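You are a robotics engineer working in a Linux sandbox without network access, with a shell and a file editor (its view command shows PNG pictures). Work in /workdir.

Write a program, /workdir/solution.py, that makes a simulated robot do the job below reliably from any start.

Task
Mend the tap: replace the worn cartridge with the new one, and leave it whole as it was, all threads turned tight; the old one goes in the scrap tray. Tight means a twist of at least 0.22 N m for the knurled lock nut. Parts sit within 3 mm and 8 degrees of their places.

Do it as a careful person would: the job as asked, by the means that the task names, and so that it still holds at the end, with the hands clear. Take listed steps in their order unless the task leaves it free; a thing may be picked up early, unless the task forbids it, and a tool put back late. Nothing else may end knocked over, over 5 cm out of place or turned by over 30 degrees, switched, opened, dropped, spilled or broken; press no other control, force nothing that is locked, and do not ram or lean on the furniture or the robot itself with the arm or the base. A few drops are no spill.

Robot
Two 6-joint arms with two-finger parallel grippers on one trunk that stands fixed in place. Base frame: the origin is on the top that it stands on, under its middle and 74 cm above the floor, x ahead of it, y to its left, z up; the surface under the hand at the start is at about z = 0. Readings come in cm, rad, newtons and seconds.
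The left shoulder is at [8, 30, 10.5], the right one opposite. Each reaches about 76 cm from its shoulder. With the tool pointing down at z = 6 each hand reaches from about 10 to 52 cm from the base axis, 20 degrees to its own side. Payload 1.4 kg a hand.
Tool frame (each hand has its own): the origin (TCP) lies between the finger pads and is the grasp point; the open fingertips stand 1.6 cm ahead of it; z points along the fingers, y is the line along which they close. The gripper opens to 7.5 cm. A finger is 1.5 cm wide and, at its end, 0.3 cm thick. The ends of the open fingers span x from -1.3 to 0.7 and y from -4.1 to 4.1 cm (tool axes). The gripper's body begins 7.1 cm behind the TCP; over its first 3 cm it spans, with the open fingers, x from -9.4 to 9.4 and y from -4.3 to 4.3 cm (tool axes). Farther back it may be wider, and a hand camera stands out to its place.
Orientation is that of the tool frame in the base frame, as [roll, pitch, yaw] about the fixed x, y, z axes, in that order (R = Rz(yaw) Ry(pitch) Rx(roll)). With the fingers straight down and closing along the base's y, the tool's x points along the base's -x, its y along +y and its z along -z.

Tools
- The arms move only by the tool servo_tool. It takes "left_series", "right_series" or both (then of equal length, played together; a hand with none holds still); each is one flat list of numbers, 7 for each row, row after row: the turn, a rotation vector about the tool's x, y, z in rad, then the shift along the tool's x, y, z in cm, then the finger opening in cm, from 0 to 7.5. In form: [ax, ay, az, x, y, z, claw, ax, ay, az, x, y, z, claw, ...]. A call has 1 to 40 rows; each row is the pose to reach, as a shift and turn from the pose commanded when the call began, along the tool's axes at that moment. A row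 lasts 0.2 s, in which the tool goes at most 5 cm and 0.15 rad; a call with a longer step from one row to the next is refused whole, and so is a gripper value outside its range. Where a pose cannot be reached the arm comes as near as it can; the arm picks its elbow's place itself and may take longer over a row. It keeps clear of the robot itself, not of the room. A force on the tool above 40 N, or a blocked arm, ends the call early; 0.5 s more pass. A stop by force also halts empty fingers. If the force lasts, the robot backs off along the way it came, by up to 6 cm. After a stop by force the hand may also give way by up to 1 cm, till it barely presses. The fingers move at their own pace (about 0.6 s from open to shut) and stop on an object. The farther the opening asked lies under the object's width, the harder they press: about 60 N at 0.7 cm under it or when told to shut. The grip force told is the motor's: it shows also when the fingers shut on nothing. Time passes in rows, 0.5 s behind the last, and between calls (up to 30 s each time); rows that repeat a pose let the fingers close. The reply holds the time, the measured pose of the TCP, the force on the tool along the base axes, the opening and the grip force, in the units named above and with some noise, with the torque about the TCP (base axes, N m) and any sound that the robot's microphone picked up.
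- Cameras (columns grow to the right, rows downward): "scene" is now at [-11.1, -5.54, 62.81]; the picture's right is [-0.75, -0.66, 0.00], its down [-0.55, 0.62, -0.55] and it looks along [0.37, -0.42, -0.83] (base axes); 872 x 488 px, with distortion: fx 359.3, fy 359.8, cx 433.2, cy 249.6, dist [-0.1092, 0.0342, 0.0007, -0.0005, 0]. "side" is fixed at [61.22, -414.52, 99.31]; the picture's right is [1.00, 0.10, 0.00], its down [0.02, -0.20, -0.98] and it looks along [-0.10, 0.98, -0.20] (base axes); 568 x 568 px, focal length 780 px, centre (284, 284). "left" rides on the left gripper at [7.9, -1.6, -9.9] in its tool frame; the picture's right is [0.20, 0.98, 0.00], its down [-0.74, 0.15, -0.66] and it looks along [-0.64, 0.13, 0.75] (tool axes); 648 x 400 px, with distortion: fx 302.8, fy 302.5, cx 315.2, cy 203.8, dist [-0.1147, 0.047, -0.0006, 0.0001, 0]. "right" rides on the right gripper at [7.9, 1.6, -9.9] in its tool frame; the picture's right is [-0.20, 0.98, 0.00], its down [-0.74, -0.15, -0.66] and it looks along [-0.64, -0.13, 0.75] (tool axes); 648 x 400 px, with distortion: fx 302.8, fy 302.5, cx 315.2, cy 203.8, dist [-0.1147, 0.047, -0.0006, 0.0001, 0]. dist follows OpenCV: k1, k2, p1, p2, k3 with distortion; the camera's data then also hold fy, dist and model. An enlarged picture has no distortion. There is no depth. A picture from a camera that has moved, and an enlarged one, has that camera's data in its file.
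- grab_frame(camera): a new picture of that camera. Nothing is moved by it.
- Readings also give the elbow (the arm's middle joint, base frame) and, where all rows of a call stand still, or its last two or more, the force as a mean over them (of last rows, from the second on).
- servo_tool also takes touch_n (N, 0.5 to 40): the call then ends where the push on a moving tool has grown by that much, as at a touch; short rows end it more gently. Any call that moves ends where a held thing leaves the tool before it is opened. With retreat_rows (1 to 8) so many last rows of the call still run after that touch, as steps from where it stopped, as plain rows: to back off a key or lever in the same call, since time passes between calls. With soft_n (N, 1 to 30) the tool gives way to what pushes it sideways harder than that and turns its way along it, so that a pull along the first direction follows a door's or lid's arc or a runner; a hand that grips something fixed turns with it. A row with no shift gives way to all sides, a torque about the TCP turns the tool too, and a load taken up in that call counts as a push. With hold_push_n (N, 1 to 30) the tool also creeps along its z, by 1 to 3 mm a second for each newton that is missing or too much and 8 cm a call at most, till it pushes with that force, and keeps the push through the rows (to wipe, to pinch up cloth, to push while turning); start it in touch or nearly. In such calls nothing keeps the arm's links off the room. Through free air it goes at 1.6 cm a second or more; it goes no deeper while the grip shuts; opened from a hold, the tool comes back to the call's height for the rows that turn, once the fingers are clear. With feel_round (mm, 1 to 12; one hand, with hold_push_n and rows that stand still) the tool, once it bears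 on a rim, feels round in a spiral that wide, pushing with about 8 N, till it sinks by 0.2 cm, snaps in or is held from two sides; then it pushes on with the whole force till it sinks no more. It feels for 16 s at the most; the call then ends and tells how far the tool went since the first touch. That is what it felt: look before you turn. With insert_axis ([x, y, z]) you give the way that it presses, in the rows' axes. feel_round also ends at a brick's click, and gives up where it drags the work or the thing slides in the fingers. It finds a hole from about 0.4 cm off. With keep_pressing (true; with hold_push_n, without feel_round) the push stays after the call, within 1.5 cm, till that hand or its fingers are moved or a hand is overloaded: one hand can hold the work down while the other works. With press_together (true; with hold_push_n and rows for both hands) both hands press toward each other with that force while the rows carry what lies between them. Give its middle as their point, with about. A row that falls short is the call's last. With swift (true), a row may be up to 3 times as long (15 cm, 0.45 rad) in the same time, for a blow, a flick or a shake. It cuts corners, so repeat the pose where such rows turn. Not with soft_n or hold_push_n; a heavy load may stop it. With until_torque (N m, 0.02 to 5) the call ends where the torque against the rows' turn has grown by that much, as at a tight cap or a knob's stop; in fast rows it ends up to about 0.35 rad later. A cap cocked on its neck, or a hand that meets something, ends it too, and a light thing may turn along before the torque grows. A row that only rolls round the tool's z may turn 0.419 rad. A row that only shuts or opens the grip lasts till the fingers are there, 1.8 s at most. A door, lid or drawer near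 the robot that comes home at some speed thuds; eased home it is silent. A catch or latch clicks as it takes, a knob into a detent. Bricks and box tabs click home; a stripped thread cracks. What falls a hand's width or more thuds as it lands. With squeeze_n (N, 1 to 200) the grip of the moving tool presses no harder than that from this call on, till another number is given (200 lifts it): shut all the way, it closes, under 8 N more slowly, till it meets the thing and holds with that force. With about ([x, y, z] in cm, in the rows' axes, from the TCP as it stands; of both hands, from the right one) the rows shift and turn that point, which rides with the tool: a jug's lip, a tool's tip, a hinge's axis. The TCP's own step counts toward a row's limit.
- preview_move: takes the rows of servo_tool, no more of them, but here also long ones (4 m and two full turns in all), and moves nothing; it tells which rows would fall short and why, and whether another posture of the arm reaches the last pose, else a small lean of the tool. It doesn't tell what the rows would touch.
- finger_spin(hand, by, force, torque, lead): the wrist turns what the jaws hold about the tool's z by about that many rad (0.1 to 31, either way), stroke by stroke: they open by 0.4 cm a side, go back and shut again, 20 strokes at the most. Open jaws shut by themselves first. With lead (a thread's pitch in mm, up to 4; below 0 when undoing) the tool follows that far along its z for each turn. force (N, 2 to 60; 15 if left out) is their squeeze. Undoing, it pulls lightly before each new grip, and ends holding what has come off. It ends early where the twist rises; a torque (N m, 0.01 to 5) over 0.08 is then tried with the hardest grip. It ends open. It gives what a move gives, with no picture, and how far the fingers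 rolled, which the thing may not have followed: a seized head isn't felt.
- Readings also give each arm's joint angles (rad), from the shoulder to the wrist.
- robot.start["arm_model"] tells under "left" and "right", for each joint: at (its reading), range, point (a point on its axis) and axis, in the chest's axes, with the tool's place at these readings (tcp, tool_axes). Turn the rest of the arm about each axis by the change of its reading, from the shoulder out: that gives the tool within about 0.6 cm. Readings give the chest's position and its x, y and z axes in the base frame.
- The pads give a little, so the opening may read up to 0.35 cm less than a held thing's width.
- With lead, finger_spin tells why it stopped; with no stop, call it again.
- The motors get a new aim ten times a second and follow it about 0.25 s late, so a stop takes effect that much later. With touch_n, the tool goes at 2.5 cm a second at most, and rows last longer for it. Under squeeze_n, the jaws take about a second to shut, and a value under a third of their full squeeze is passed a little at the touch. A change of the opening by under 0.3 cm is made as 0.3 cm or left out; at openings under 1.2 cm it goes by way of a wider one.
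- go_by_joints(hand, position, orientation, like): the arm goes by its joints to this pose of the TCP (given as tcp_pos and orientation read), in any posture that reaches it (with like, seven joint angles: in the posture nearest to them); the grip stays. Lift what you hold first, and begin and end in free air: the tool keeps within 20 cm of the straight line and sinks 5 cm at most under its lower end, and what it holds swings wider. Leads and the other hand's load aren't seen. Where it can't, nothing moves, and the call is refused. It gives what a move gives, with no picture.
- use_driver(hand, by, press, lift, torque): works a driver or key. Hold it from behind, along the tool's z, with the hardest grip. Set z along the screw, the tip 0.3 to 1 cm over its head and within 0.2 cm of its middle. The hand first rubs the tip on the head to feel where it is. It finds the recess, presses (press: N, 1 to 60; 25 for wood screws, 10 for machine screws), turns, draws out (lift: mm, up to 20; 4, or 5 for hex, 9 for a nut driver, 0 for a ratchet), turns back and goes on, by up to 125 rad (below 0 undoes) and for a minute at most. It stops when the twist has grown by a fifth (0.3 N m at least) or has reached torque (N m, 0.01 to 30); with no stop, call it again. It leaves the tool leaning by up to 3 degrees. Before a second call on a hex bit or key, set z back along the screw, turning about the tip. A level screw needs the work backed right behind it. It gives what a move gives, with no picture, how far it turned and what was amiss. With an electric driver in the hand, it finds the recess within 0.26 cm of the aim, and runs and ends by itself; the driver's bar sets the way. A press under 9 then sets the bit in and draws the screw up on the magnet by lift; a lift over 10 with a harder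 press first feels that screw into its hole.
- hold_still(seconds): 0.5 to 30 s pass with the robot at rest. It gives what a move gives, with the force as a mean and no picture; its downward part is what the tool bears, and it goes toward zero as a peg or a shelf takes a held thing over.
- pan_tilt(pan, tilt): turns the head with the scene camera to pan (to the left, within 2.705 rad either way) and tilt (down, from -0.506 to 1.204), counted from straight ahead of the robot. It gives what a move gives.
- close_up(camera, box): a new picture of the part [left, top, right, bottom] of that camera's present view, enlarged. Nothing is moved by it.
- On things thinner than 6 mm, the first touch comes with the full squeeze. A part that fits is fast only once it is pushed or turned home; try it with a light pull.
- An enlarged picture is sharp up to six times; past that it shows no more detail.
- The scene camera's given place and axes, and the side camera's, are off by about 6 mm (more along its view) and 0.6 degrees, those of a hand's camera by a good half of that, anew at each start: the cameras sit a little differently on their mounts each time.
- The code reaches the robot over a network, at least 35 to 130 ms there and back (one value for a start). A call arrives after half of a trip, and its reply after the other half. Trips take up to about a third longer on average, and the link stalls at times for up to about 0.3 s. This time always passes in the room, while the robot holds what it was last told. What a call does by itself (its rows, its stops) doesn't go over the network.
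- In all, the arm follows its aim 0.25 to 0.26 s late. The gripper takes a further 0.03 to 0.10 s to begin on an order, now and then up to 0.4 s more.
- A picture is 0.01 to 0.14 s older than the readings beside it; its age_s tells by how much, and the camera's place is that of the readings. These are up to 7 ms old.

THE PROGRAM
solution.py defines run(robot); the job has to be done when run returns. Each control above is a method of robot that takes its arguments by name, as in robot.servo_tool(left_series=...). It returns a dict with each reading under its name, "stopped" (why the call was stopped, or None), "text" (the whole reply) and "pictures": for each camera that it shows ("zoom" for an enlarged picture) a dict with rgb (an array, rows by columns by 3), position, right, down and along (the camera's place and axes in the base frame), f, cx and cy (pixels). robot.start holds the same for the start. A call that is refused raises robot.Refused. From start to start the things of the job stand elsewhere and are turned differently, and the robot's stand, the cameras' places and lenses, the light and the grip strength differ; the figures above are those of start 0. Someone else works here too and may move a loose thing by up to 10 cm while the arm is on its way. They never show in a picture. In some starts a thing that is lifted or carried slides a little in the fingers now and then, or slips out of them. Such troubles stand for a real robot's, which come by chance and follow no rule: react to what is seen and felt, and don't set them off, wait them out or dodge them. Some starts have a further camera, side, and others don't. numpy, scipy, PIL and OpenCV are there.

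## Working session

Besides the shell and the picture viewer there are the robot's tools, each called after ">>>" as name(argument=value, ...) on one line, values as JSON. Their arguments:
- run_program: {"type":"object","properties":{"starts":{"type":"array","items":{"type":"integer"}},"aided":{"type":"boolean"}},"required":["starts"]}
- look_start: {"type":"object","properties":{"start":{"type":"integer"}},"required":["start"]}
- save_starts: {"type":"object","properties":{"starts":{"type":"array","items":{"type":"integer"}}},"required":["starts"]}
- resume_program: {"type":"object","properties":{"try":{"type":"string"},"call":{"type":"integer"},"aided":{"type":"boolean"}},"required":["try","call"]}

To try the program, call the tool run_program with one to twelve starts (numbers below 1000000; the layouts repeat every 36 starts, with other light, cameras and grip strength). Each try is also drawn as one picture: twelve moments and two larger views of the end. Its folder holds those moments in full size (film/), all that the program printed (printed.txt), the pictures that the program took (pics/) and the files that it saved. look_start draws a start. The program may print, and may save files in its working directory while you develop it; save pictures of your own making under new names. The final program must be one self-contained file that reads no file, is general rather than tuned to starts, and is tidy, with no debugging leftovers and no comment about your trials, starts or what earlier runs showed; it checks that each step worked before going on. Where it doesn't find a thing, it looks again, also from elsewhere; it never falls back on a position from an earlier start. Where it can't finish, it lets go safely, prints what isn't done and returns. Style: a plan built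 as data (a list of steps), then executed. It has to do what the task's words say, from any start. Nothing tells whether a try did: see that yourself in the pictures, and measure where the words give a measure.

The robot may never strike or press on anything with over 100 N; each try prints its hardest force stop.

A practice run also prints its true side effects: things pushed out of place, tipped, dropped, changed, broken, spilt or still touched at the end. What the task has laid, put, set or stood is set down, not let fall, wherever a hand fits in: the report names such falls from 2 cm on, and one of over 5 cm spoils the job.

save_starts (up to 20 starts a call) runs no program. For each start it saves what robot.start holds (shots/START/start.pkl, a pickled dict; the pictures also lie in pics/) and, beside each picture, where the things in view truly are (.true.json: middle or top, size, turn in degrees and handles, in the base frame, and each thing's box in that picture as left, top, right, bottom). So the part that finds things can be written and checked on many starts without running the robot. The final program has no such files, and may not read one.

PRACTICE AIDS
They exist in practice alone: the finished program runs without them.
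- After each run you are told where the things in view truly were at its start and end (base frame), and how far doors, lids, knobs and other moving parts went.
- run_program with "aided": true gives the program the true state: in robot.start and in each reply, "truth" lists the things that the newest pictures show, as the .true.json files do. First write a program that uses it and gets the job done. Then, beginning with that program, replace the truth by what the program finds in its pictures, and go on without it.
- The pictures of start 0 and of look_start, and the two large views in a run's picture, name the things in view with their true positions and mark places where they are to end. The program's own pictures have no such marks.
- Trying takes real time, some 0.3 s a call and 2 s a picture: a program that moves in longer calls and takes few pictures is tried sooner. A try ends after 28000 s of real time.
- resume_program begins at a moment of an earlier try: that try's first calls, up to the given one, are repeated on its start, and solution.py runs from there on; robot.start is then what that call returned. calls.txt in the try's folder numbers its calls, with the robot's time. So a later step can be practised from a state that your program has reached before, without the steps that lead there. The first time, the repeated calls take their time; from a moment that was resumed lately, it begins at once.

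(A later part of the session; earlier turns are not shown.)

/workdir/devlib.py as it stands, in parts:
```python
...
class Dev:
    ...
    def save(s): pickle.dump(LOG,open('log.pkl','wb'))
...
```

```bash
cd /workdir && cat src/d_scene.py src/e_hand.py
```

```text
# ---------------------------------------------------------------- the bench, seen from above

CELL = 0.5
BENCH_GRID = np.stack(np.meshgrid(np.arange(-20, 70, CELL), np.arange(-80, 80, CELL), indexing="ij"), -1)
GROUND = np.dstack([BENCH_GRID, np.zeros(BENCH_GRID.shape[:2])])


def cell_of(points):
    index = np.round((np.asarray(points)[..., :2] - BENCH_GRID[0, 0]) / CELL).astype(int)
    return tuple(np.moveaxis(np.clip(index, 0, np.array(BENCH_GRID.shape[:2]) - 1), -1, 0))


def from_above(shot, mask, z=0.0):
    """The mask as it lies on the bench's grid at height z; 0 where the picture doesn't reach."""
    pixels = shot.project(GROUND + z * UP)
    return sample(mask.astype(np.float32), pixels) * shot.within(pixels)


def find_slab(shots, colour, half, z):
    """The place and turn at which a coloured rectangle fits the pictures best, with its score."""
    inner = np.max([from_above(s, coloured(s.image, colour), z) for s in shots], axis=0)
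    bench = np.max([from_above(s, coloured(s.image, "bench"), z) for s in shots], axis=0)
    steps = np.arange(-28, 29) * CELL
    around = np.stack(np.meshgrid(steps, steps, indexing="ij"), -1)
    best = 0.0, None
    for yaw in np.radians(np.arange(-90, 90, 5)):
        beyond = np.max(np.abs(around @ rot(yaw * UP)[:2, :2]) - half, axis=-1)
        body, rim = np.clip(0.5 - beyond / CELL, 0, 1), np.clip(1.5 - np.abs(beyond - 1.0) / CELL, 0, 1)
        body, rim = (np.float32(k / k.sum()) for k in (body, rim))
        fill = cv2.filter2D(inner, -1, body)
        score = np.sqrt(np.abs(fill)) * (fill + cv2.filter2D(bench - inner, -1, rim) - 2 * cv2.filter2D(bench, -1, body))
        peak = np.unravel_index(score.argmax(), score.shape)
        if score[peak] > best[0]:
            best = score[peak], upright(yaw, GROUND[peak])
    return best[1], best[0]


def find_tap(shot):
    """The tap's frame: origin on the bench under its axis, y toward the red dot. None if not seen."""
    guess, score = find_slab([shot], "wood", BOARD[:2], 0.5)
    if score < 0.2:
        return None
    spreads = [1e-4, 1e-4, 0.1, 2, 2, 1e-3]
    fit = sight_board(shot, guess, spreads, 1.0)
    around = corners_of((-0.25, 0, 0.25), (-0.25, 0, 0.25), [0])
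    red, blue = (sample(shot.image[..., 0] - shot.image[..., 2], shot.project(fit.pose @ (dot + around))).mean()
                 for dot in BODY_DOTS)
    if fit.support < 0.2 or abs(red - blue) < 25:
        return None
    return upright(fit.pose.yaw + np.pi * (red < blue), (*fit.pose.p[:2], 0))


def find_tray(shots):
    pose, score = find_slab(shots, "red", TRAY[:2] + 0.6, TRAY[2] / 2)
    return pose if score > 0.5 else None


def blue_things(shot):
    """Places on the bench of blue things as large as a cartridge's body, the likeliest first."""
    count, labels, stats, centres = cv2.connectedComponentsWithStats(coloured(shot.image, "blue").astype(np.uint8))
    bench, found = coloured(shot.image, "bench"), []
    for i in range(1, count):
        place = shot.at_height(centres[i], 1.7)[0]
        area = stats[i, 4] / shot.scale_at(place) ** 2
        if 2.5 < area < 22 and 0 < place[0] < 60 and abs(place[1]) < 65:
            on_bench = sample(bench.astype(np.float32), shot.project(place * [1, 1, 0] + circle(24, 4))).mean()
            if on_bench > 0.2:
                found.append((on_bench * min(area, 9), place * [1, 1, 0]))
    return [place for _, place in sorted(found, key=lambda f: -f[0])]


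def block_round(points):
    """The smaller of the upright box and the upright cylinder that enclose the points; a thin post gets a margin."""
    flat, top = np.float32(points[:, :2]), points[:, 2].max()
    middle, size, angle = cv2.minAreaRect(flat)
    centre, radius = cv2.minEnclosingCircle(flat)
    if np.ptp(points[:, 2]) > 3 * radius:
        return Block(upright(0, (*centre, 0)), (0, 0), radius + 0.8, top)
    if np.pi * radius ** 2 < np.prod(size):
        return Block(upright(0, (*centre, 0)), (0, 0), radius, top)
    return Block(upright(np.radians(angle), (*middle, 0)), np.array(size) / 2, 0, top)


def block_corners(block, margin):
    feet = corners_of((-1, 1), (-1, 1), [0]) * [*block.half, 0]
    rims = np.vstack([circle(8, block.rounding + margin, z) for z in (0, block.top + margin / 2)])
    return block.place @ (feet[:, None] + rims).reshape(-1, 3)


def gaps(points, block):
    """For each point: the level distance from the block (below 0 inside it) and the height over its top."""
    x, y = np.moveaxis(np.abs((points[..., :2] - block.place.p[:2]) @ block.place.R[:2, :2]) - block.half, -1, 0)
    return signed_distance(x, y) - block.rounding, points[..., 2] - block.top


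def signed_distance(a, b):
    """The distance from the quadrant in which both a and b are below 0."""
    return np.hypot(np.maximum(a, 0), np.maximum(b, 0)) + np.minimum(np.maximum(a, b), 0)


def clearance(points, blocks):
    """The least gap between the blocks and each set of points."""
    return functools.reduce(np.minimum, (signed_distance(*gaps(points, block)).min(axis=-1) for block in blocks))


class Bench:
    """Which cells have shown bare, which lie under or behind known things, and which show something unknown."""

    def __init__(self):
        self.bare, self.shaded, self.strange = np.zeros((3, *BENCH_GRID.shape[:2]), bool)

    def note(self, shot, blocks, pieces, reach):
        """Takes in a picture, up to reach cm from its camera; the blocks and the convex pieces are known."""
        known = shot.covered([block_corners(block, 1.8) for block in blocks])
        unknown = ~(coloured(shot.image, "benchlike") | known | (widened(shot.covered(pieces), 8) > 0))
        near = np.linalg.norm(BENCH_GRID - shot.pose.p[:2], axis=-1) < reach
        seen = near & (from_above(shot, coloured(shot.image, "bench")) > 0.5)
        under = np.any([gaps(GROUND, block)[0] < 1.8 for block in blocks], axis=0)
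        if not self.shaded.any():
            self.shaded |= from_above(shot, known) > 0.5
        self.bare |= seen
        self.shaded |= under
        self.strange &= ~(seen | under)
        self.strange |= binary_opening(near & (from_above(shot, unknown) > 0.5), np.ones((2, 2)))

    def room(self):
        """For each cell, how far it is from where something unknown may stand; below 0 within that."""
        known = binary_closing(self.bare | self.shaded, np.ones((3, 3))) & ~self.strange
        return (distance_transform_edt(known) - distance_transform_edt(~known)) * CELL

    def clearance(self, points):
        """The least gap between each set of points and what is unknown, which is taken to be low at its edge."""
        return (self.room()[cell_of(points)] + np.maximum(points[..., 2] - 6, 0) / 1.7).min(axis=-1)

    def newcomers(self):
        """Places of small things that have turned up where the bench was bare."""
        count, _, stats, centres = cv2.connectedComponentsWithStats(np.uint8(self.strange & self.bare))
        return [np.r_[BENCH_GRID[0, 0] + CELL * centres[i, ::-1], 0] for i in range(1, count)
                if 2 < stats[i, 4] * CELL ** 2 < 120]


# ---------------------------------------------------------------- ways to hold a part and to lay it down

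SIDE_COST, HEAD_COST = 8, 16


@functools.cache
def rests(part):
    """Directions in the part's frame that may point up when it is let go, and what each leaves to be done."""
    def tipped(ways, degrees, cost):
        return np.c_[np.sin(np.radians(degrees)) * ways + np.cos(np.radians(degrees)) * UP, np.full(len(ways), cost)]

    rows = [[(*UP, 0)]] + [tipped(circle(20), degrees, degrees / 7) for degrees in (6, 12, 18)]
    if part is RING:
        rows += [np.multiply(row, [1, 1, -1, 1]) for row in rows]
    rows += [tipped(side_rests(part), degrees, SIDE_COST + cost) for degrees, cost in ((80, 0.6), (85, 0), (90, 0.4), (95, 2))]
    rows = np.vstack(rows + [[(*head_rest(part), HEAD_COST)]])
    return rows[:, :3], rows[:, 3]


def slant_cost(z_slope, y_slope):
    """What it costs that the tool leans, given the upward shares of its z and y axes."""
    lean = np.arccos(np.clip(-z_slope, -1, 1))
    return 1.2 * lean + 30 * np.maximum(lean - 1.0, 0) + 3 * np.abs(y_slope)


def rest_costs(part, turns, places):
    """For each pose of the tool in the part's frame and each rest: the cost of letting go in that way."""
    ups, costs = rests(part)
    points = hand_points(part.opening)
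    slopes = np.float32(ups @ turns)
    lowest = functools.reduce(np.minimum, (slopes @ point for point in np.float32(points[ConvexHull(points).vertices])))
    dip = (part.corners @ ups.T).min(axis=0) + 0.1 - lowest - places @ ups.T
    return costs + 12 * np.maximum(dip, 0) + slant_cost(slopes[..., 2], slopes[..., 1])


@functools.cache
def grips_of(part):
    """Poses of the tool in the part's frame (rotations, positions), and how far each is from the straight grip."""
    depth, spare = part.grip - part.pinch[2], max(np.ptp(part.waist) / 2 - 0.45, 0)
    yaws, pitches, heights, depths = (column.ravel() for column in np.meshgrid(
        np.radians(np.arange(0, 360, 6)), np.radians(np.arange(-180, 180, 4)),
        np.unique([-spare, 0, spare]), np.unique([depth, max(depth, 1.25)])))
    turns = Rotation.from_euler("ZY", np.c_[yaws, np.pi + pitches]).as_matrix()
    places = part.pinch + heights[:, None] * UP - depths[:, None] * turns[:, :, 2]
    awkward = 0.5 * np.abs(heights) + 2 * (depths - depth) + 0.1 * np.abs(pitches)
    costs = np.concatenate([rest_costs(part, *rows).min(axis=1)
                            for rows in zip(np.array_split(turns, 20), np.array_split(places, 20))])
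    return turns, places, costs + awkward + 3 * (awkward > 1e-6)


@functools.cache
def fitting_grip(part, index):
    """This one of the part's grips, or None if the fingers would meet the rest of the part on their way round its waist."""
    turns, places, _ = grips_of(part)
    grip = Pose(turns[index], places[index])
    points = grip.inv() @ part.solid.edges[::3, :3]
    points = np.vstack([points + shift for shift in ((0.25, 0, -0.25), (-0.25, 0, -0.25))])
    if not any(fingers_solid(opening).inside(points).any() for opening in (part.width + 0.2, part.opening)):
        return grip


def settled(part, pose, surface):
    """The pose into which the part tips when it is let go on a surface at this height."""
    ups, corners = flat_rests(part), pose @ part.corners
    pivot = corners[corners[:, 2].argmin()]
    pose = Pose(turn_between(pose.R @ ups[np.argmax(ups @ pose.R[2])], UP), pivot) @ pose.shifted(-pivot)
    return pose.shifted((surface - (pose @ part.corners)[:, 2].min()) * UP)


# ---------------------------------------------------------------- the arm

JOINTS = [0, 1, 3, 4, 5, 6]


class Chain:
    """The arm's kinematics in terms of the motors' readings."""

    def __init__(self, model, chest):
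        self.zero = np.array(model["at"])[JOINTS]
        self.low, self.high = (np.array(model["range"])[JOINTS] + [0.025, -0.025]).T
        self.points = np.array(model["point"])[JOINTS] + chest
        self.axes = unit(np.array(model["axis"])[JOINTS])
        self.tool = Pose(Rotation.from_matrix(np.transpose(model["tool_axes"])).as_matrix(), model["tcp"] + chest)

    def links(self, q):
        """The tool's pose, and the joints' places and axes."""
        link, points, axes = Pose(), [], []
        for point, axis, angle in zip(self.points, self.axes, q - self.zero):
            points.append(link @ point)
            axes.append(link.R @ axis)
            turn = rot(axis * angle)
            link = link @ Pose(turn, point - turn @ point)
        return link @ self.tool, np.array(points), np.array(axes)

    def forward(self, q):
        """The tool's pose and the Jacobian of its twist."""
        tool, points, axes = self.links(q)
        return tool, np.c_[axes, np.cross(axes, tool.p - points)].T

    def inverse(self, pose, q, offsets):
        """Readings that bring the tool to pose; at a joint's limit the tool leans instead."""
        weights = np.array([2, 2, 2, 1, 1, 1.0])
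        for _ in range(25):
            tool, jacobian = self.forward(q + offsets)
            jacobian, miss = weights[:, None] * jacobian, weights * tool.twist_to(pose)
            step = np.linalg.lstsq(jacobian, miss, rcond=None)[0]
            free = ~(((q >= self.high) & (step > 0)) | ((q <= self.low) & (step < 0)))
            step = np.linalg.lstsq(jacobian * free, miss, rcond=None)[0]
            size = np.abs(step).max()
            q = np.clip(q + step * min(1.0, 0.4 / max(size, 1e-9)), self.low, self.high)
            if size < 1e-3:
                break
        return q


class Hand:
    """One arm with its camera. Poses are true ones: the errors of the readings are calibrated away."""

    def __init__(self, robot, side):
        self.robot, self.side = robot, side
        self.chain = Chain(robot.start["arm_model"][side], np.array(robot.start["chest position"]))
        self.heard = ""
        self.take_readings(robot.start)
        self.aim = self.chain.forward(self.q)[0]
        self.opening = 7.5
        self.offsets, self.foot, self.fix = np.zeros(6), np.zeros(3), Pose()
        self.mount = self.aim.inv() @ Shot(robot.start["pictures"][side]).pose
        self.mount_seen = self.gain = None
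        self.views = []

    def take_readings(self, reply):
        """Keeps a reply's readings; the coarse joint angles are refined by the tool's pose."""
        q = np.array(reply[self.side + "_joint angles"])[JOINTS]
        read = Pose(Rotation.from_euler("xyz", reply[self.side + "_orientation"]).as_matrix(),
                    reply[self.side + "_tcp_pos"])
        tool, jacobian = self.chain.forward(q)
        self.q = q + np.linalg.lstsq(jacobian, tool.twist_to(read), rcond=None)[0]
        self.twist = reply[self.side + "_ft_torque"][2]
        self.width = reply[self.side + "_gripper_width"]
        self.heard += str(reply.get("heard", ""))

    def modelled(self, q):
        return self.chain.forward(q + self.offsets)[0].shifted(self.foot)

    @property
    def tool(self):
        return self.fix @ self.modelled(self.q)

    def polar(self, point):
        """Bearing and distance of a point from the arm's foot."""
        x, y = point[:2] - self.chain.points[0, :2] - self.foot[:2]
        return np.arctan2(y, x), np.hypot(x, y)

    def at_polar(self, bearing, distance, z):
        return np.r_[self.chain.points[0, :2] + self.foot[:2] + distance * rot(bearing * UP)[:2, 0], z]

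    def pieces(self):
        """Convex bodies that enclose the arm and its gripper."""
        joints = self.chain.links(self.q + self.offsets)[1] + self.foot
        joints[0, 2] = 0
        links = [np.vstack([a + 7.5 * sphere(24), b + 7.5 * sphere(24)]) for a, b in zip(joints, joints[1:])]
        return links + [self.tool @ (hand_points(self.width)[:, None] + 2 * sphere(8)).reshape(-1, 3)]

    def joints_for(self, pose, near=None):
        if near is None:
            bearing = self.polar(pose.p)[0]
            near = np.array([bearing, 0.2, 1.9, 1.2, 1.57, np.clip(wrap(bearing - pose.yaw), -2, 2)])
        return self.chain.inverse((self.fix.inv() @ pose).shifted(-self.foot), near, self.offsets)

    def reaches(self, pose, lean=0.01):
        miss = (self.fix @ self.modelled(self.joints_for(pose))).twist_to(pose)
        return np.linalg.norm(miss[:3]) < lean and np.linalg.norm(miss[3:]) < 0.3

    # Seeing

    def look(self):
        picture = self.robot.grab_frame(camera=self.side)["pictures"][self.side]
        if self.gain is None:
            self.gain = white_balance(Shot(picture))
        return Shot(picture, self.gain).placed(self.tool @ self.mount)

    def zoom(self, shot, points):
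        """A close-up, from where shot was taken, of the part of it that shows these points."""
        return close_up(self.robot, self.side, shot, points).placed(self.tool @ self.mount)

    def fingers(self):
        return self.tool, fingers_solid(self.width)

    def find_mount(self):
        """Measures where the camera sits against the open fingers."""
        shot = self.zoom(self.look(), self.tool @ [(x, y, z) for x, z in ((1, 2.2), (-1, -1.5)) for y in (-5, 5)])
        fit = sight_fingers(shot.placed(self.mount), self.width)
        if fit.support < 0.5:
            return False
        self.mount_seen = self.mount, fit
        self.mount = fit.pose.inv() @ self.mount
        return True

    def sight_tap(self, shot, tap, reach=1.0):
        """Corrects the hand's pose by the tap's board in a fresh picture. Returns that picture, or None."""
        fit = sight_board(shot, tap, [0.03 * reach] * 3 + [0.7 * reach] * 3, reach)
        if fit.support < 0.3:
            return None
        camera = tap @ fit.pose.inv() @ shot.pose
        carry = np.eye(6)
        carry[3:, :3] = np.cross(np.eye(3), camera.p - tap.p).T
        spread = carry @ np.linalg.inv(fit.information) @ carry.T + np.diag([0.002] * 3 + [0.04] * 3) ** 2
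        if all(np.abs(q - self.q).max() > 0.08 for q, _, _ in self.views) and len(self.views) < 12:
            self.views.append((self.q, camera, np.linalg.inv(np.linalg.cholesky(spread))))
            self.calibrate()
        self.fix = camera @ self.mount.inv() @ self.modelled(self.q).inv()
        return shot.placed(camera)

    def calibrate(self):
        """Fits the joints' offsets, the arm's foot and the camera's mount to the views of the tap."""
        given, fingers = self.mount_seen
        trust = np.linalg.cholesky(fingers.information).T

        def misses(x):
            self.offsets, self.foot = x[:6], x[6:9]
            self.mount = fingers.pose.nudged(x[9:]).inv() @ given
            rows = [weight @ (self.modelled(q) @ self.mount).twist_to(camera) for q, camera, weight in self.views]
            return np.concatenate(rows + [x[:6] / [0.03, 0.015, 0.015, 0.06, 0.06, 0.06], x[6:9] / [1, 1, 0.4],
                                          trust @ x[9:]])

        misses(least_squares(misses, np.r_[self.offsets, self.foot, np.zeros(6)], loss="soft_l1", f_scale=2,
                             x_scale="jac", max_nfev=15).x)

    # Moving

    def follow(self, poses, opening=None, step=2.5, turn=0.12, hold=1, **options):
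        """Goes through the poses, by at most step cm and turn rad a row. Returns the last reply."""
        self.opening = self.opening if opening is None else opening
        q, aims = self.joints_for(poses[0], self.q), [self.aim]
        for pose in poses:
            q = self.joints_for(pose, q)
            aims.append(self.chain.forward(q)[0])
        legs = [a.twist_to(b) for a, b in zip(aims, aims[1:])]
        costs = [max(np.linalg.norm(leg[:3]) / turn, np.linalg.norm(leg[3:]) / step, 1e-6) for leg in legs]
        marks = np.r_[0, np.cumsum(costs)]
        shares = np.ones(int(np.ceil(marks[-1])) + (marks[-1] > 1.5))
        shares[[0, -1]] = 0.5
        stations = np.interp(np.cumsum(shares) / shares.sum() * marks[-1], marks, np.arange(len(marks)))
        stations = np.minimum(stations, len(legs) - 1e-9)
        rows = [aims[int(s)].nudged(legs[int(s)] * (s % 1)) for s in stations] + [aims[-1]] * hold
        return self.play(rows, [self.opening] * len(rows), **options)

    def play(self, aims, openings, **options):
        """Sends poses, given as readings, as rows; a stop or a shortfall ends them early."""
        while True:
            count = next((i for i, aim in enumerate(aims[:40]) if (self.aim.inv() @ aim).R.trace() < -0.9),
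                         min(len(aims), 40))
            rows = [self.aim.inv() @ aim for aim in aims[:count]]
            series = [np.r_[rotvec(row.R), row.p, opening] for row, opening in zip(rows, openings)]
            reply = self.robot.servo_tool(**{self.side + "_series": np.ravel(series).tolist()}, **options)
            self.take_readings(reply)
            if reply["stopped"] or any("out of reach" in key for key in reply):
                self.rebase()
                return reply
            self.aim, aims, openings = aims[count - 1], aims[count:], openings[count:]
            if not aims:
                return reply

    def rebase(self):
        """Counts the next move from where the tool is."""
        self.aim = self.chain.forward(self.q)[0]

    def take_up_lag(self):
        """Lets the next move make up for most of what the tool trails its aim by."""
        lag = self.aim.twist_to(self.chain.forward(self.q)[0])
        self.aim = self.aim.nudged(0.7 * lag * np.repeat([np.linalg.norm(lag[:3]) > 0.018, 1], 3))

    def go(self, pose, **options):
        return self.follow([pose], **options)

    def set_opening(self, opening, **options):
        self.opening = opening
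        return self.play([self.aim] * 2, [opening] * 2, **options)
```

```bash
cd /workdir && python3 - <<'E'
from PIL import Image
W=Image.new('RGB',(1744,976))
for i,n in enumerate((84,3605,720005,720014)):
    W.paste(Image.open(f'shots/{n}/pics/000_scene.png'),((i%2)*872,(i//2)*488))
W.save('view/far.png')
E
python3 -c "
import pickle
s=pickle.load(open('/workdir/shots/720014/start.pkl','rb')); print(s['text'][:1500])"; cat src/a_geom.py
```

```text
time: 0.0
left_tcp_pos: [39.73, 29.65, 13.14]
left_orientation: [-3.135, -0.003, -3.133]
left_wrist_force: [-0.9, -0.8, -0.6]
left_ft_torque: [-0.02, 0.05, -0.01]
left_gripper_width: 7.5
left_finger_force: 0.1
left_joint angles: [0.005, 0.435, 0.0, 1.269, 1.442, 1.564, 0.012]
left_elbow: [19.1, 29.91, 34.5]
right_tcp_pos: [39.98, -29.68, 13.04]
right_orientation: [3.135, 0.009, 3.135]
right_wrist_force: [0.1, 0.3, -0.2]
right_ft_torque: [-0.02, -0.04, 0.02]
right_gripper_width: 7.5
right_finger_force: 0.2
right_joint angles: [0.005, 0.433, 0.0, 1.272, 1.428, 1.564, 0.01]
right_elbow: [19.11, -29.91, 34.49]
chest position: [0.01, -0.02, 10.51]
chest axes: [[1.0, 0.0, 0.0], [0.0, 1.0, 0.0], [0.0, 0.0, 1.0]]
"""Mends the tap: takes it apart, swaps the cartridge and puts it together again.

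Lengths are in cm. The scene camera finds the tap; each hand is calibrated on the tap's board and then
measures the parts by fitting their outlines to its own pictures. PLAN, at the end, lists the steps.
"""
import collections
import contextlib
import copy
import dataclasses
import functools
import itertools

import cv2
import numpy as np
from numpy.lib.stride_tricks import sliding_window_view
from scipy.ndimage import binary_closing, binary_opening, distance_transform_edt, maximum_filter1d
from scipy.optimize import least_squares
from scipy.spatial import ConvexHull
from scipy.spatial.transform import Rotation

UP = np.array([0.0, 0.0, 1.0])

Fit = collections.namedtuple("Fit", "pose information support")
Sighting = collections.namedtuple("Sighting", "shot screens fits")
Block = collections.namedtuple("Block", "place half rounding top")


# ---------------------------------------------------------------- poses

def rot(vector):
    return cv2.Rodrigues(np.asarray(vector, float))[0]


def rotvec(matrix):
    return Rotation.from_matrix(matrix).as_rotvec()


def unit(v):
    return v / np.maximum(np.linalg.norm(v, axis=-1, keepdims=True), 1e-12)


def wrap(angle, period=2 * np.pi):
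    return (angle + period / 2) % period - period / 2


def turn_between(a, b):
    """The shortest rotation that takes direction a to direction b."""
    axis = np.cross(a, b) + [0, 1e-9, 0]
    return rot(unit(axis) * np.arctan2(np.linalg.norm(axis), a @ b))


def circle(count, radius=1.0, z=0.0):
    angles = np.arange(count) * 2 * np.pi / count
    return np.c_[radius * np.cos(angles), radius * np.sin(angles), np.full(count, z)]


def sphere(count):
    """Directions that are spread evenly all round."""
    k = np.arange(count) + 0.5
    z, around = 1 - 2 * k / count, np.pi * (1 + 5 ** 0.5) * k
    return np.c_[np.sqrt(1 - z * z)[:, None] * np.c_[np.cos(around), np.sin(around)], z]


def corners_of(xs, ys, zs):
    return np.array([(x, y, z) for x in xs for y in ys for z in zs], float)


class Pose:
    """A rigid placement: rotation R and position p (cm)."""

    def __init__(self, R=None, p=(0, 0, 0)):
        self.R = np.eye(3) if R is None else np.array(R, float)
        self.p = np.array(p, float)

    def __matmul__(self, other):
        if isinstance(other, Pose):
            return Pose(self.R @ other.R, self.R @ other.p + self.p)
        return np.asarray(other, float) @ self.R.T + self.p

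    def inv(self):
        return Pose(self.R.T, -self.R.T @ self.p)

    def shifted(self, by):
        return Pose(self.R, self.p + by)

    def nudged(self, twist):
        """Turned about its own origin by twist[:3] and shifted by twist[3:], in the outer axes."""
        return Pose(rot(twist[:3]) @ self.R, self.p + twist[3:])

    def twist_to(self, other):
        return np.r_[rotvec(other.R @ self.R.T), other.p - self.p]

    @property
    def yaw(self):
        return np.arctan2(-self.R[0, 1], self.R[1, 1])

    @property
    def tilt(self):
        return np.arccos(np.clip(self.R[2, 2], -1, 1))


def upright(yaw, p=(0, 0, 0)):
    return Pose(rot(yaw * UP), p)


def pointing_down(yaw, p=(0, 0, 0)):
    return Pose(rot(yaw * UP) @ np.diag([-1.0, 1.0, -1.0]), p)


# ---------------------------------------------------------------- shapes

class Solid:
    """A shape as sampled edges, each with the normals of its two faces."""

    def __init__(self):
        self.edges = np.zeros((0, 13))
        self.tests = []
        self.pieces = []

    def _add(self, point, tangent, normal_a, normal_b, crease):
        columns = np.broadcast_arrays(point, tangent, normal_a, normal_b)
        rows = np.concatenate(columns, axis=-1).reshape(-1, 12)
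        self.edges = np.vstack([self.edges, np.c_[rows, np.full(len(rows), crease)]])

    def lathe(self, profile, creases=()):
        """Adds a turned body; profile is its counter-clockwise outline as (radius, height)."""
        profile = np.array(profile, float)
        step = np.roll(profile, -1, axis=0) - profile
        normals = unit(np.c_[step[:, 1], -step[:, 0]])
        angles = np.arange(72) * np.pi / 36

        def swept(rz, turn=0.0):
            a = angles + turn
            return np.c_[rz[0] * np.cos(a), rz[0] * np.sin(a), np.full(len(a), rz[1])]

        for i, corner in enumerate(profile):
            convex = step[i - 1, 0] * step[i, 1] - step[i - 1, 1] * step[i, 0] > 0
            if corner[0] > 0 and (convex or i in creases):
                self._add(swept(corner), swept((1, 0), np.pi / 2),
                          swept(normals[i - 1]), swept(normals[i]), i in creases)
            length = np.linalg.norm(step[i])
            if normals[i, 0] > 0.1 and length > 0.4:
                for t in np.linspace(0, 1, int(length / 0.15) + 2)[1:-1]:
                    self._add(swept(corner + t * step[i]), swept(step[i] / length),
                              swept(normals[i], -np.pi / 72), swept(normals[i], np.pi / 72), False)

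        def inside(points):
            r, z = np.hypot(points[..., 0], points[..., 1]), points[..., 2]
            odd = np.zeros(r.shape, bool)
            for (r0, z0), (dr, dz) in zip(profile, step):
                if dz:
                    t = (z - z0) / dz
                    odd ^= (t >= 0) & (t < 1) & (r < r0 + t * dr)
            return odd

        self.tests.append(inside)
        points = np.vstack([circle(16, r, z) for r, z in profile if r > 0])
        self.pieces.append(points[ConvexHull(points).vertices])
        return self

    def hull(self, corners, creases=False, spacing=0.12):
        """Adds the convex body that has these corners."""
        corners = np.array(corners, float)
        hull = ConvexHull(corners)
        planes = hull.equations
        for face, others in enumerate(hull.neighbors):
            for k, other in enumerate(others):
                if other > face and planes[face, :3] @ planes[other, :3] < 0.999:
                    a, b = corners[np.delete(hull.simplices[face], k)]
                    t = np.linspace(0, 1, int(np.linalg.norm(b - a) / spacing) + 3)[1:-1, None]
                    self._add(a + t * (b - a), unit(b - a), planes[face, :3], planes[other, :3], creases)
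        planes = np.unique(planes.round(6), axis=0)
        self.tests.append(lambda points: np.all(points @ planes[:, :3].T + planes[:, 3] < 0, axis=-1))
        self.pieces.append(corners)
        return self

    def box(self, xs, ys, zs, creases=False, spacing=0.12):
        return self.hull(corners_of(xs, ys, zs), creases, spacing)

    def inside(self, points):
        return np.any([test(points) for test in self.tests], axis=0)

    def hides(self, points, eye):
        """Which of the points the solid hides from the eye (both in its own frame)."""
        corners, ways = np.vstack(self.pieces), unit(eye - points) + 1e-12
        crossings = np.array([corners.min(axis=0) - points, corners.max(axis=0) - points]) / ways
        enter = np.maximum(crossings.min(axis=0).max(axis=1), 0.08)
        leave = np.minimum(crossings.max(axis=0).min(axis=1), np.linalg.norm(eye - points, axis=1))
        steps = enter[:, None] + np.arange(0, (leave - enter).max(initial=0), 0.12)
        within = steps < leave[:, None]
        within[within] = self.inside((points[:, None] + steps[..., None] * ways[:, None])[within])
        return within.any(axis=1)

    def outline(self, eye):
        """Points and tangents of the edges that show from the eye."""
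        point, tangent, normal_a, normal_b = np.split(self.edges[:, :12], 4, axis=1)
        front_a, front_b = (np.sum(n * (eye - point), axis=1) > 0 for n in (normal_a, normal_b))
        shown = np.flatnonzero((front_a != front_b) | (front_a & front_b & (self.edges[:, 12] > 0)))
        lifted = point[shown] + 0.02 * unit(normal_a[shown] + normal_b[shown])
        shown = shown[~self.hides(lifted, eye)]
        return point[shown], tangent[shown]


# ---------------------------------------------------------------- pictures

class Shot:
    """A picture with its camera model; pose places the camera (x right, y down, z along)."""

    def __init__(self, picture, gain=1.0):
        self.gain = np.float32(gain)
        self.image = picture["rgb"].astype(np.float32) * self.gain
        self.size = np.array(self.image.shape[1::-1])
        self.focal = np.array([picture["f"], picture.get("fy", picture["f"])])
        self.centre = np.array([picture["cx"], picture["cy"]]) - 0.5
        self.dist = np.array(picture.get("dist", np.zeros(5)), float)
        axes = np.column_stack([picture[k] for k in ("right", "down", "along")])
        self.pose = Pose(Rotation.from_matrix(axes).as_matrix(), picture["position"])

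    def placed(self, pose):
        moved = copy.copy(self)
        moved.pose = pose
        return moved

    def project(self, points):
        local = (np.asarray(points, float) - self.pose.p) @ self.pose.R
        depth = np.maximum(local[..., 2], 1e-3)
        x, y = np.clip(local[..., 0] / depth, -9, 9), np.clip(local[..., 1] / depth, -9, 9)
        k1, k2, p1, p2, k3 = self.dist
        r2 = x * x + y * y
        radial = 1 + r2 * (k1 + r2 * (k2 + r2 * k3))
        return np.stack([x * radial + 2 * p1 * x * y + p2 * (r2 + 2 * x * x),
                         y * radial + p1 * (r2 + 2 * y * y) + 2 * p2 * x * y], -1) * self.focal + self.centre

    def rays(self, pixels):
        flat = (np.asarray(pixels, float).reshape(-1, 1, 2) - self.centre) / self.focal
        flat = cv2.undistortPointsIter(flat, np.eye(3), self.dist, None, None, (3, 30, 1e-9)).reshape(-1, 2)
        return unit(np.c_[flat, np.ones(len(flat))] @ self.pose.R.T)

    def at_height(self, pixels, z):
        rays = self.rays(pixels)
        return self.pose.p + rays * ((z - self.pose.p[2]) / rays[:, 2])[:, None]

    def within(self, pixels, margin=0):
        return np.all((pixels >= margin) & (pixels <= self.size - 1 - margin), axis=-1)

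    def scale_at(self, point):
        """Pixels per cm at a point."""
        return self.focal[0] / max((point - self.pose.p) @ self.pose.R[:, 2], 1.0)

    def normals(self, points, tangents):
        pixels = self.project(points)
        along = unit(self.project(points + 0.01 * tangents) - pixels)
        return pixels, np.stack([along[..., 1], -along[..., 0]], -1)

    def covered(self, pieces):
        """Which pixels show one of the convex pieces, each given by its corners."""
        mask = np.zeros(self.image.shape[:2], np.uint8)
        for piece in pieces:
            pixels = np.clip(self.project(np.vstack([piece, (piece + np.roll(piece, 1, 0)) / 2])), -9999, 9999)
            cv2.fillConvexPoly(mask, cv2.convexHull(pixels.round().astype(np.int32)), 1)
        return mask > 0


def sample(image, pixels):
    grid = pixels.reshape(len(pixels), -1, 2).astype(np.float32)
    values = cv2.remap(image, grid[..., 0], grid[..., 1], cv2.INTER_LINEAR, borderMode=cv2.BORDER_REPLICATE)
    return values.reshape(pixels.shape[:-1] + image.shape[2:])


def widened(mask, radius):
    disc = cv2.getStructuringElement(cv2.MORPH_ELLIPSE, (2 * radius + 1,) * 2)
    return cv2.dilate(mask.astype(np.float32), disc)


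def profiles(image, pixels, normals, offsets):
    """The image along each normal, averaged over three neighbouring lines."""
    sideways = np.stack([-normals[:, 1], normals[:, 0]], -1)
    lines = pixels[:, None] + offsets[:, None] * normals[:, None]
    return sum(sample(image, lines + k * sideways[:, None]) for k in (-1, 0, 1)) / 3


def nearest_edges(image, pixels, normals, width, levels=None):
    """Offset along each normal to the most likely edge, and how clear that edge is (0 to 1).

    With levels, only a fall from above the first to below the second counts."""
    reach = int(4 * width) + 8
    offsets = 0.5 * np.arange(-reach, reach + 1)
    values = profiles(image, pixels, normals, offsets).reshape(len(pixels), len(offsets), -1)
    slope = np.linalg.norm(values[:, 7:-3] - values[:, 3:-7], axis=2)
    left, mid, right = slope[:, :-2], slope[:, 1:-1], slope[:, 2:]
    offsets = offsets[6:-6]
    clear = np.where((mid >= left) & (mid > right), mid ** 2 / (mid ** 2 + 14.0 ** 2), 0)
    if levels:
        clear *= (values[:, :-12, 0] > levels[0]) & (values[:, 12:, 0] < levels[1])
    best = np.arange(len(pixels)), np.argmax(clear * np.exp(-0.5 * (offsets / width) ** 2), axis=1)
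    bend = np.minimum(left[best] + right[best] - 2 * mid[best], -1e-6)
    return offsets[best[1]] + np.clip(0.25 * (left[best] - right[best]) / bend, -0.5, 0.5), clear[best]


def solve_pose(shot, pose, points, targets, normals, weights, prior, scale):
    """Moves pose so that its points project onto the lines through targets (robustly).

    prior is (pose, axes, spreads): the spreads of turn and shift along those axes.
    Returns the pose, its information matrix and the misses in pixels."""
    anchor, axes, spreads = prior
    stiff = np.kron(np.eye(2), axes.T) / np.asarray(spreads, float)[:, None]
    for _ in range(5):
        world = pose @ points
        pixels = shot.project(world)
        miss = np.sum((targets - pixels) * normals, axis=1)
        slope = np.stack([np.sum((shot.project(world + 1e-3 * e) - pixels) * normals, axis=1)
                          for e in np.eye(3)], 1) * 1e3
        jacobian = np.c_[np.cross(world - pose.p, slope), slope]
        w = weights / (1 + (miss / scale) ** 2) / (3 * scale) ** 2
        information = jacobian.T @ (w[:, None] * jacobian) + stiff.T @ stiff
        pull = jacobian.T @ (w * miss) + stiff.T @ stiff @ pose.twist_to(anchor)
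        pose = pose.nudged(np.linalg.solve(information, pull))
    return pose, information, miss
```

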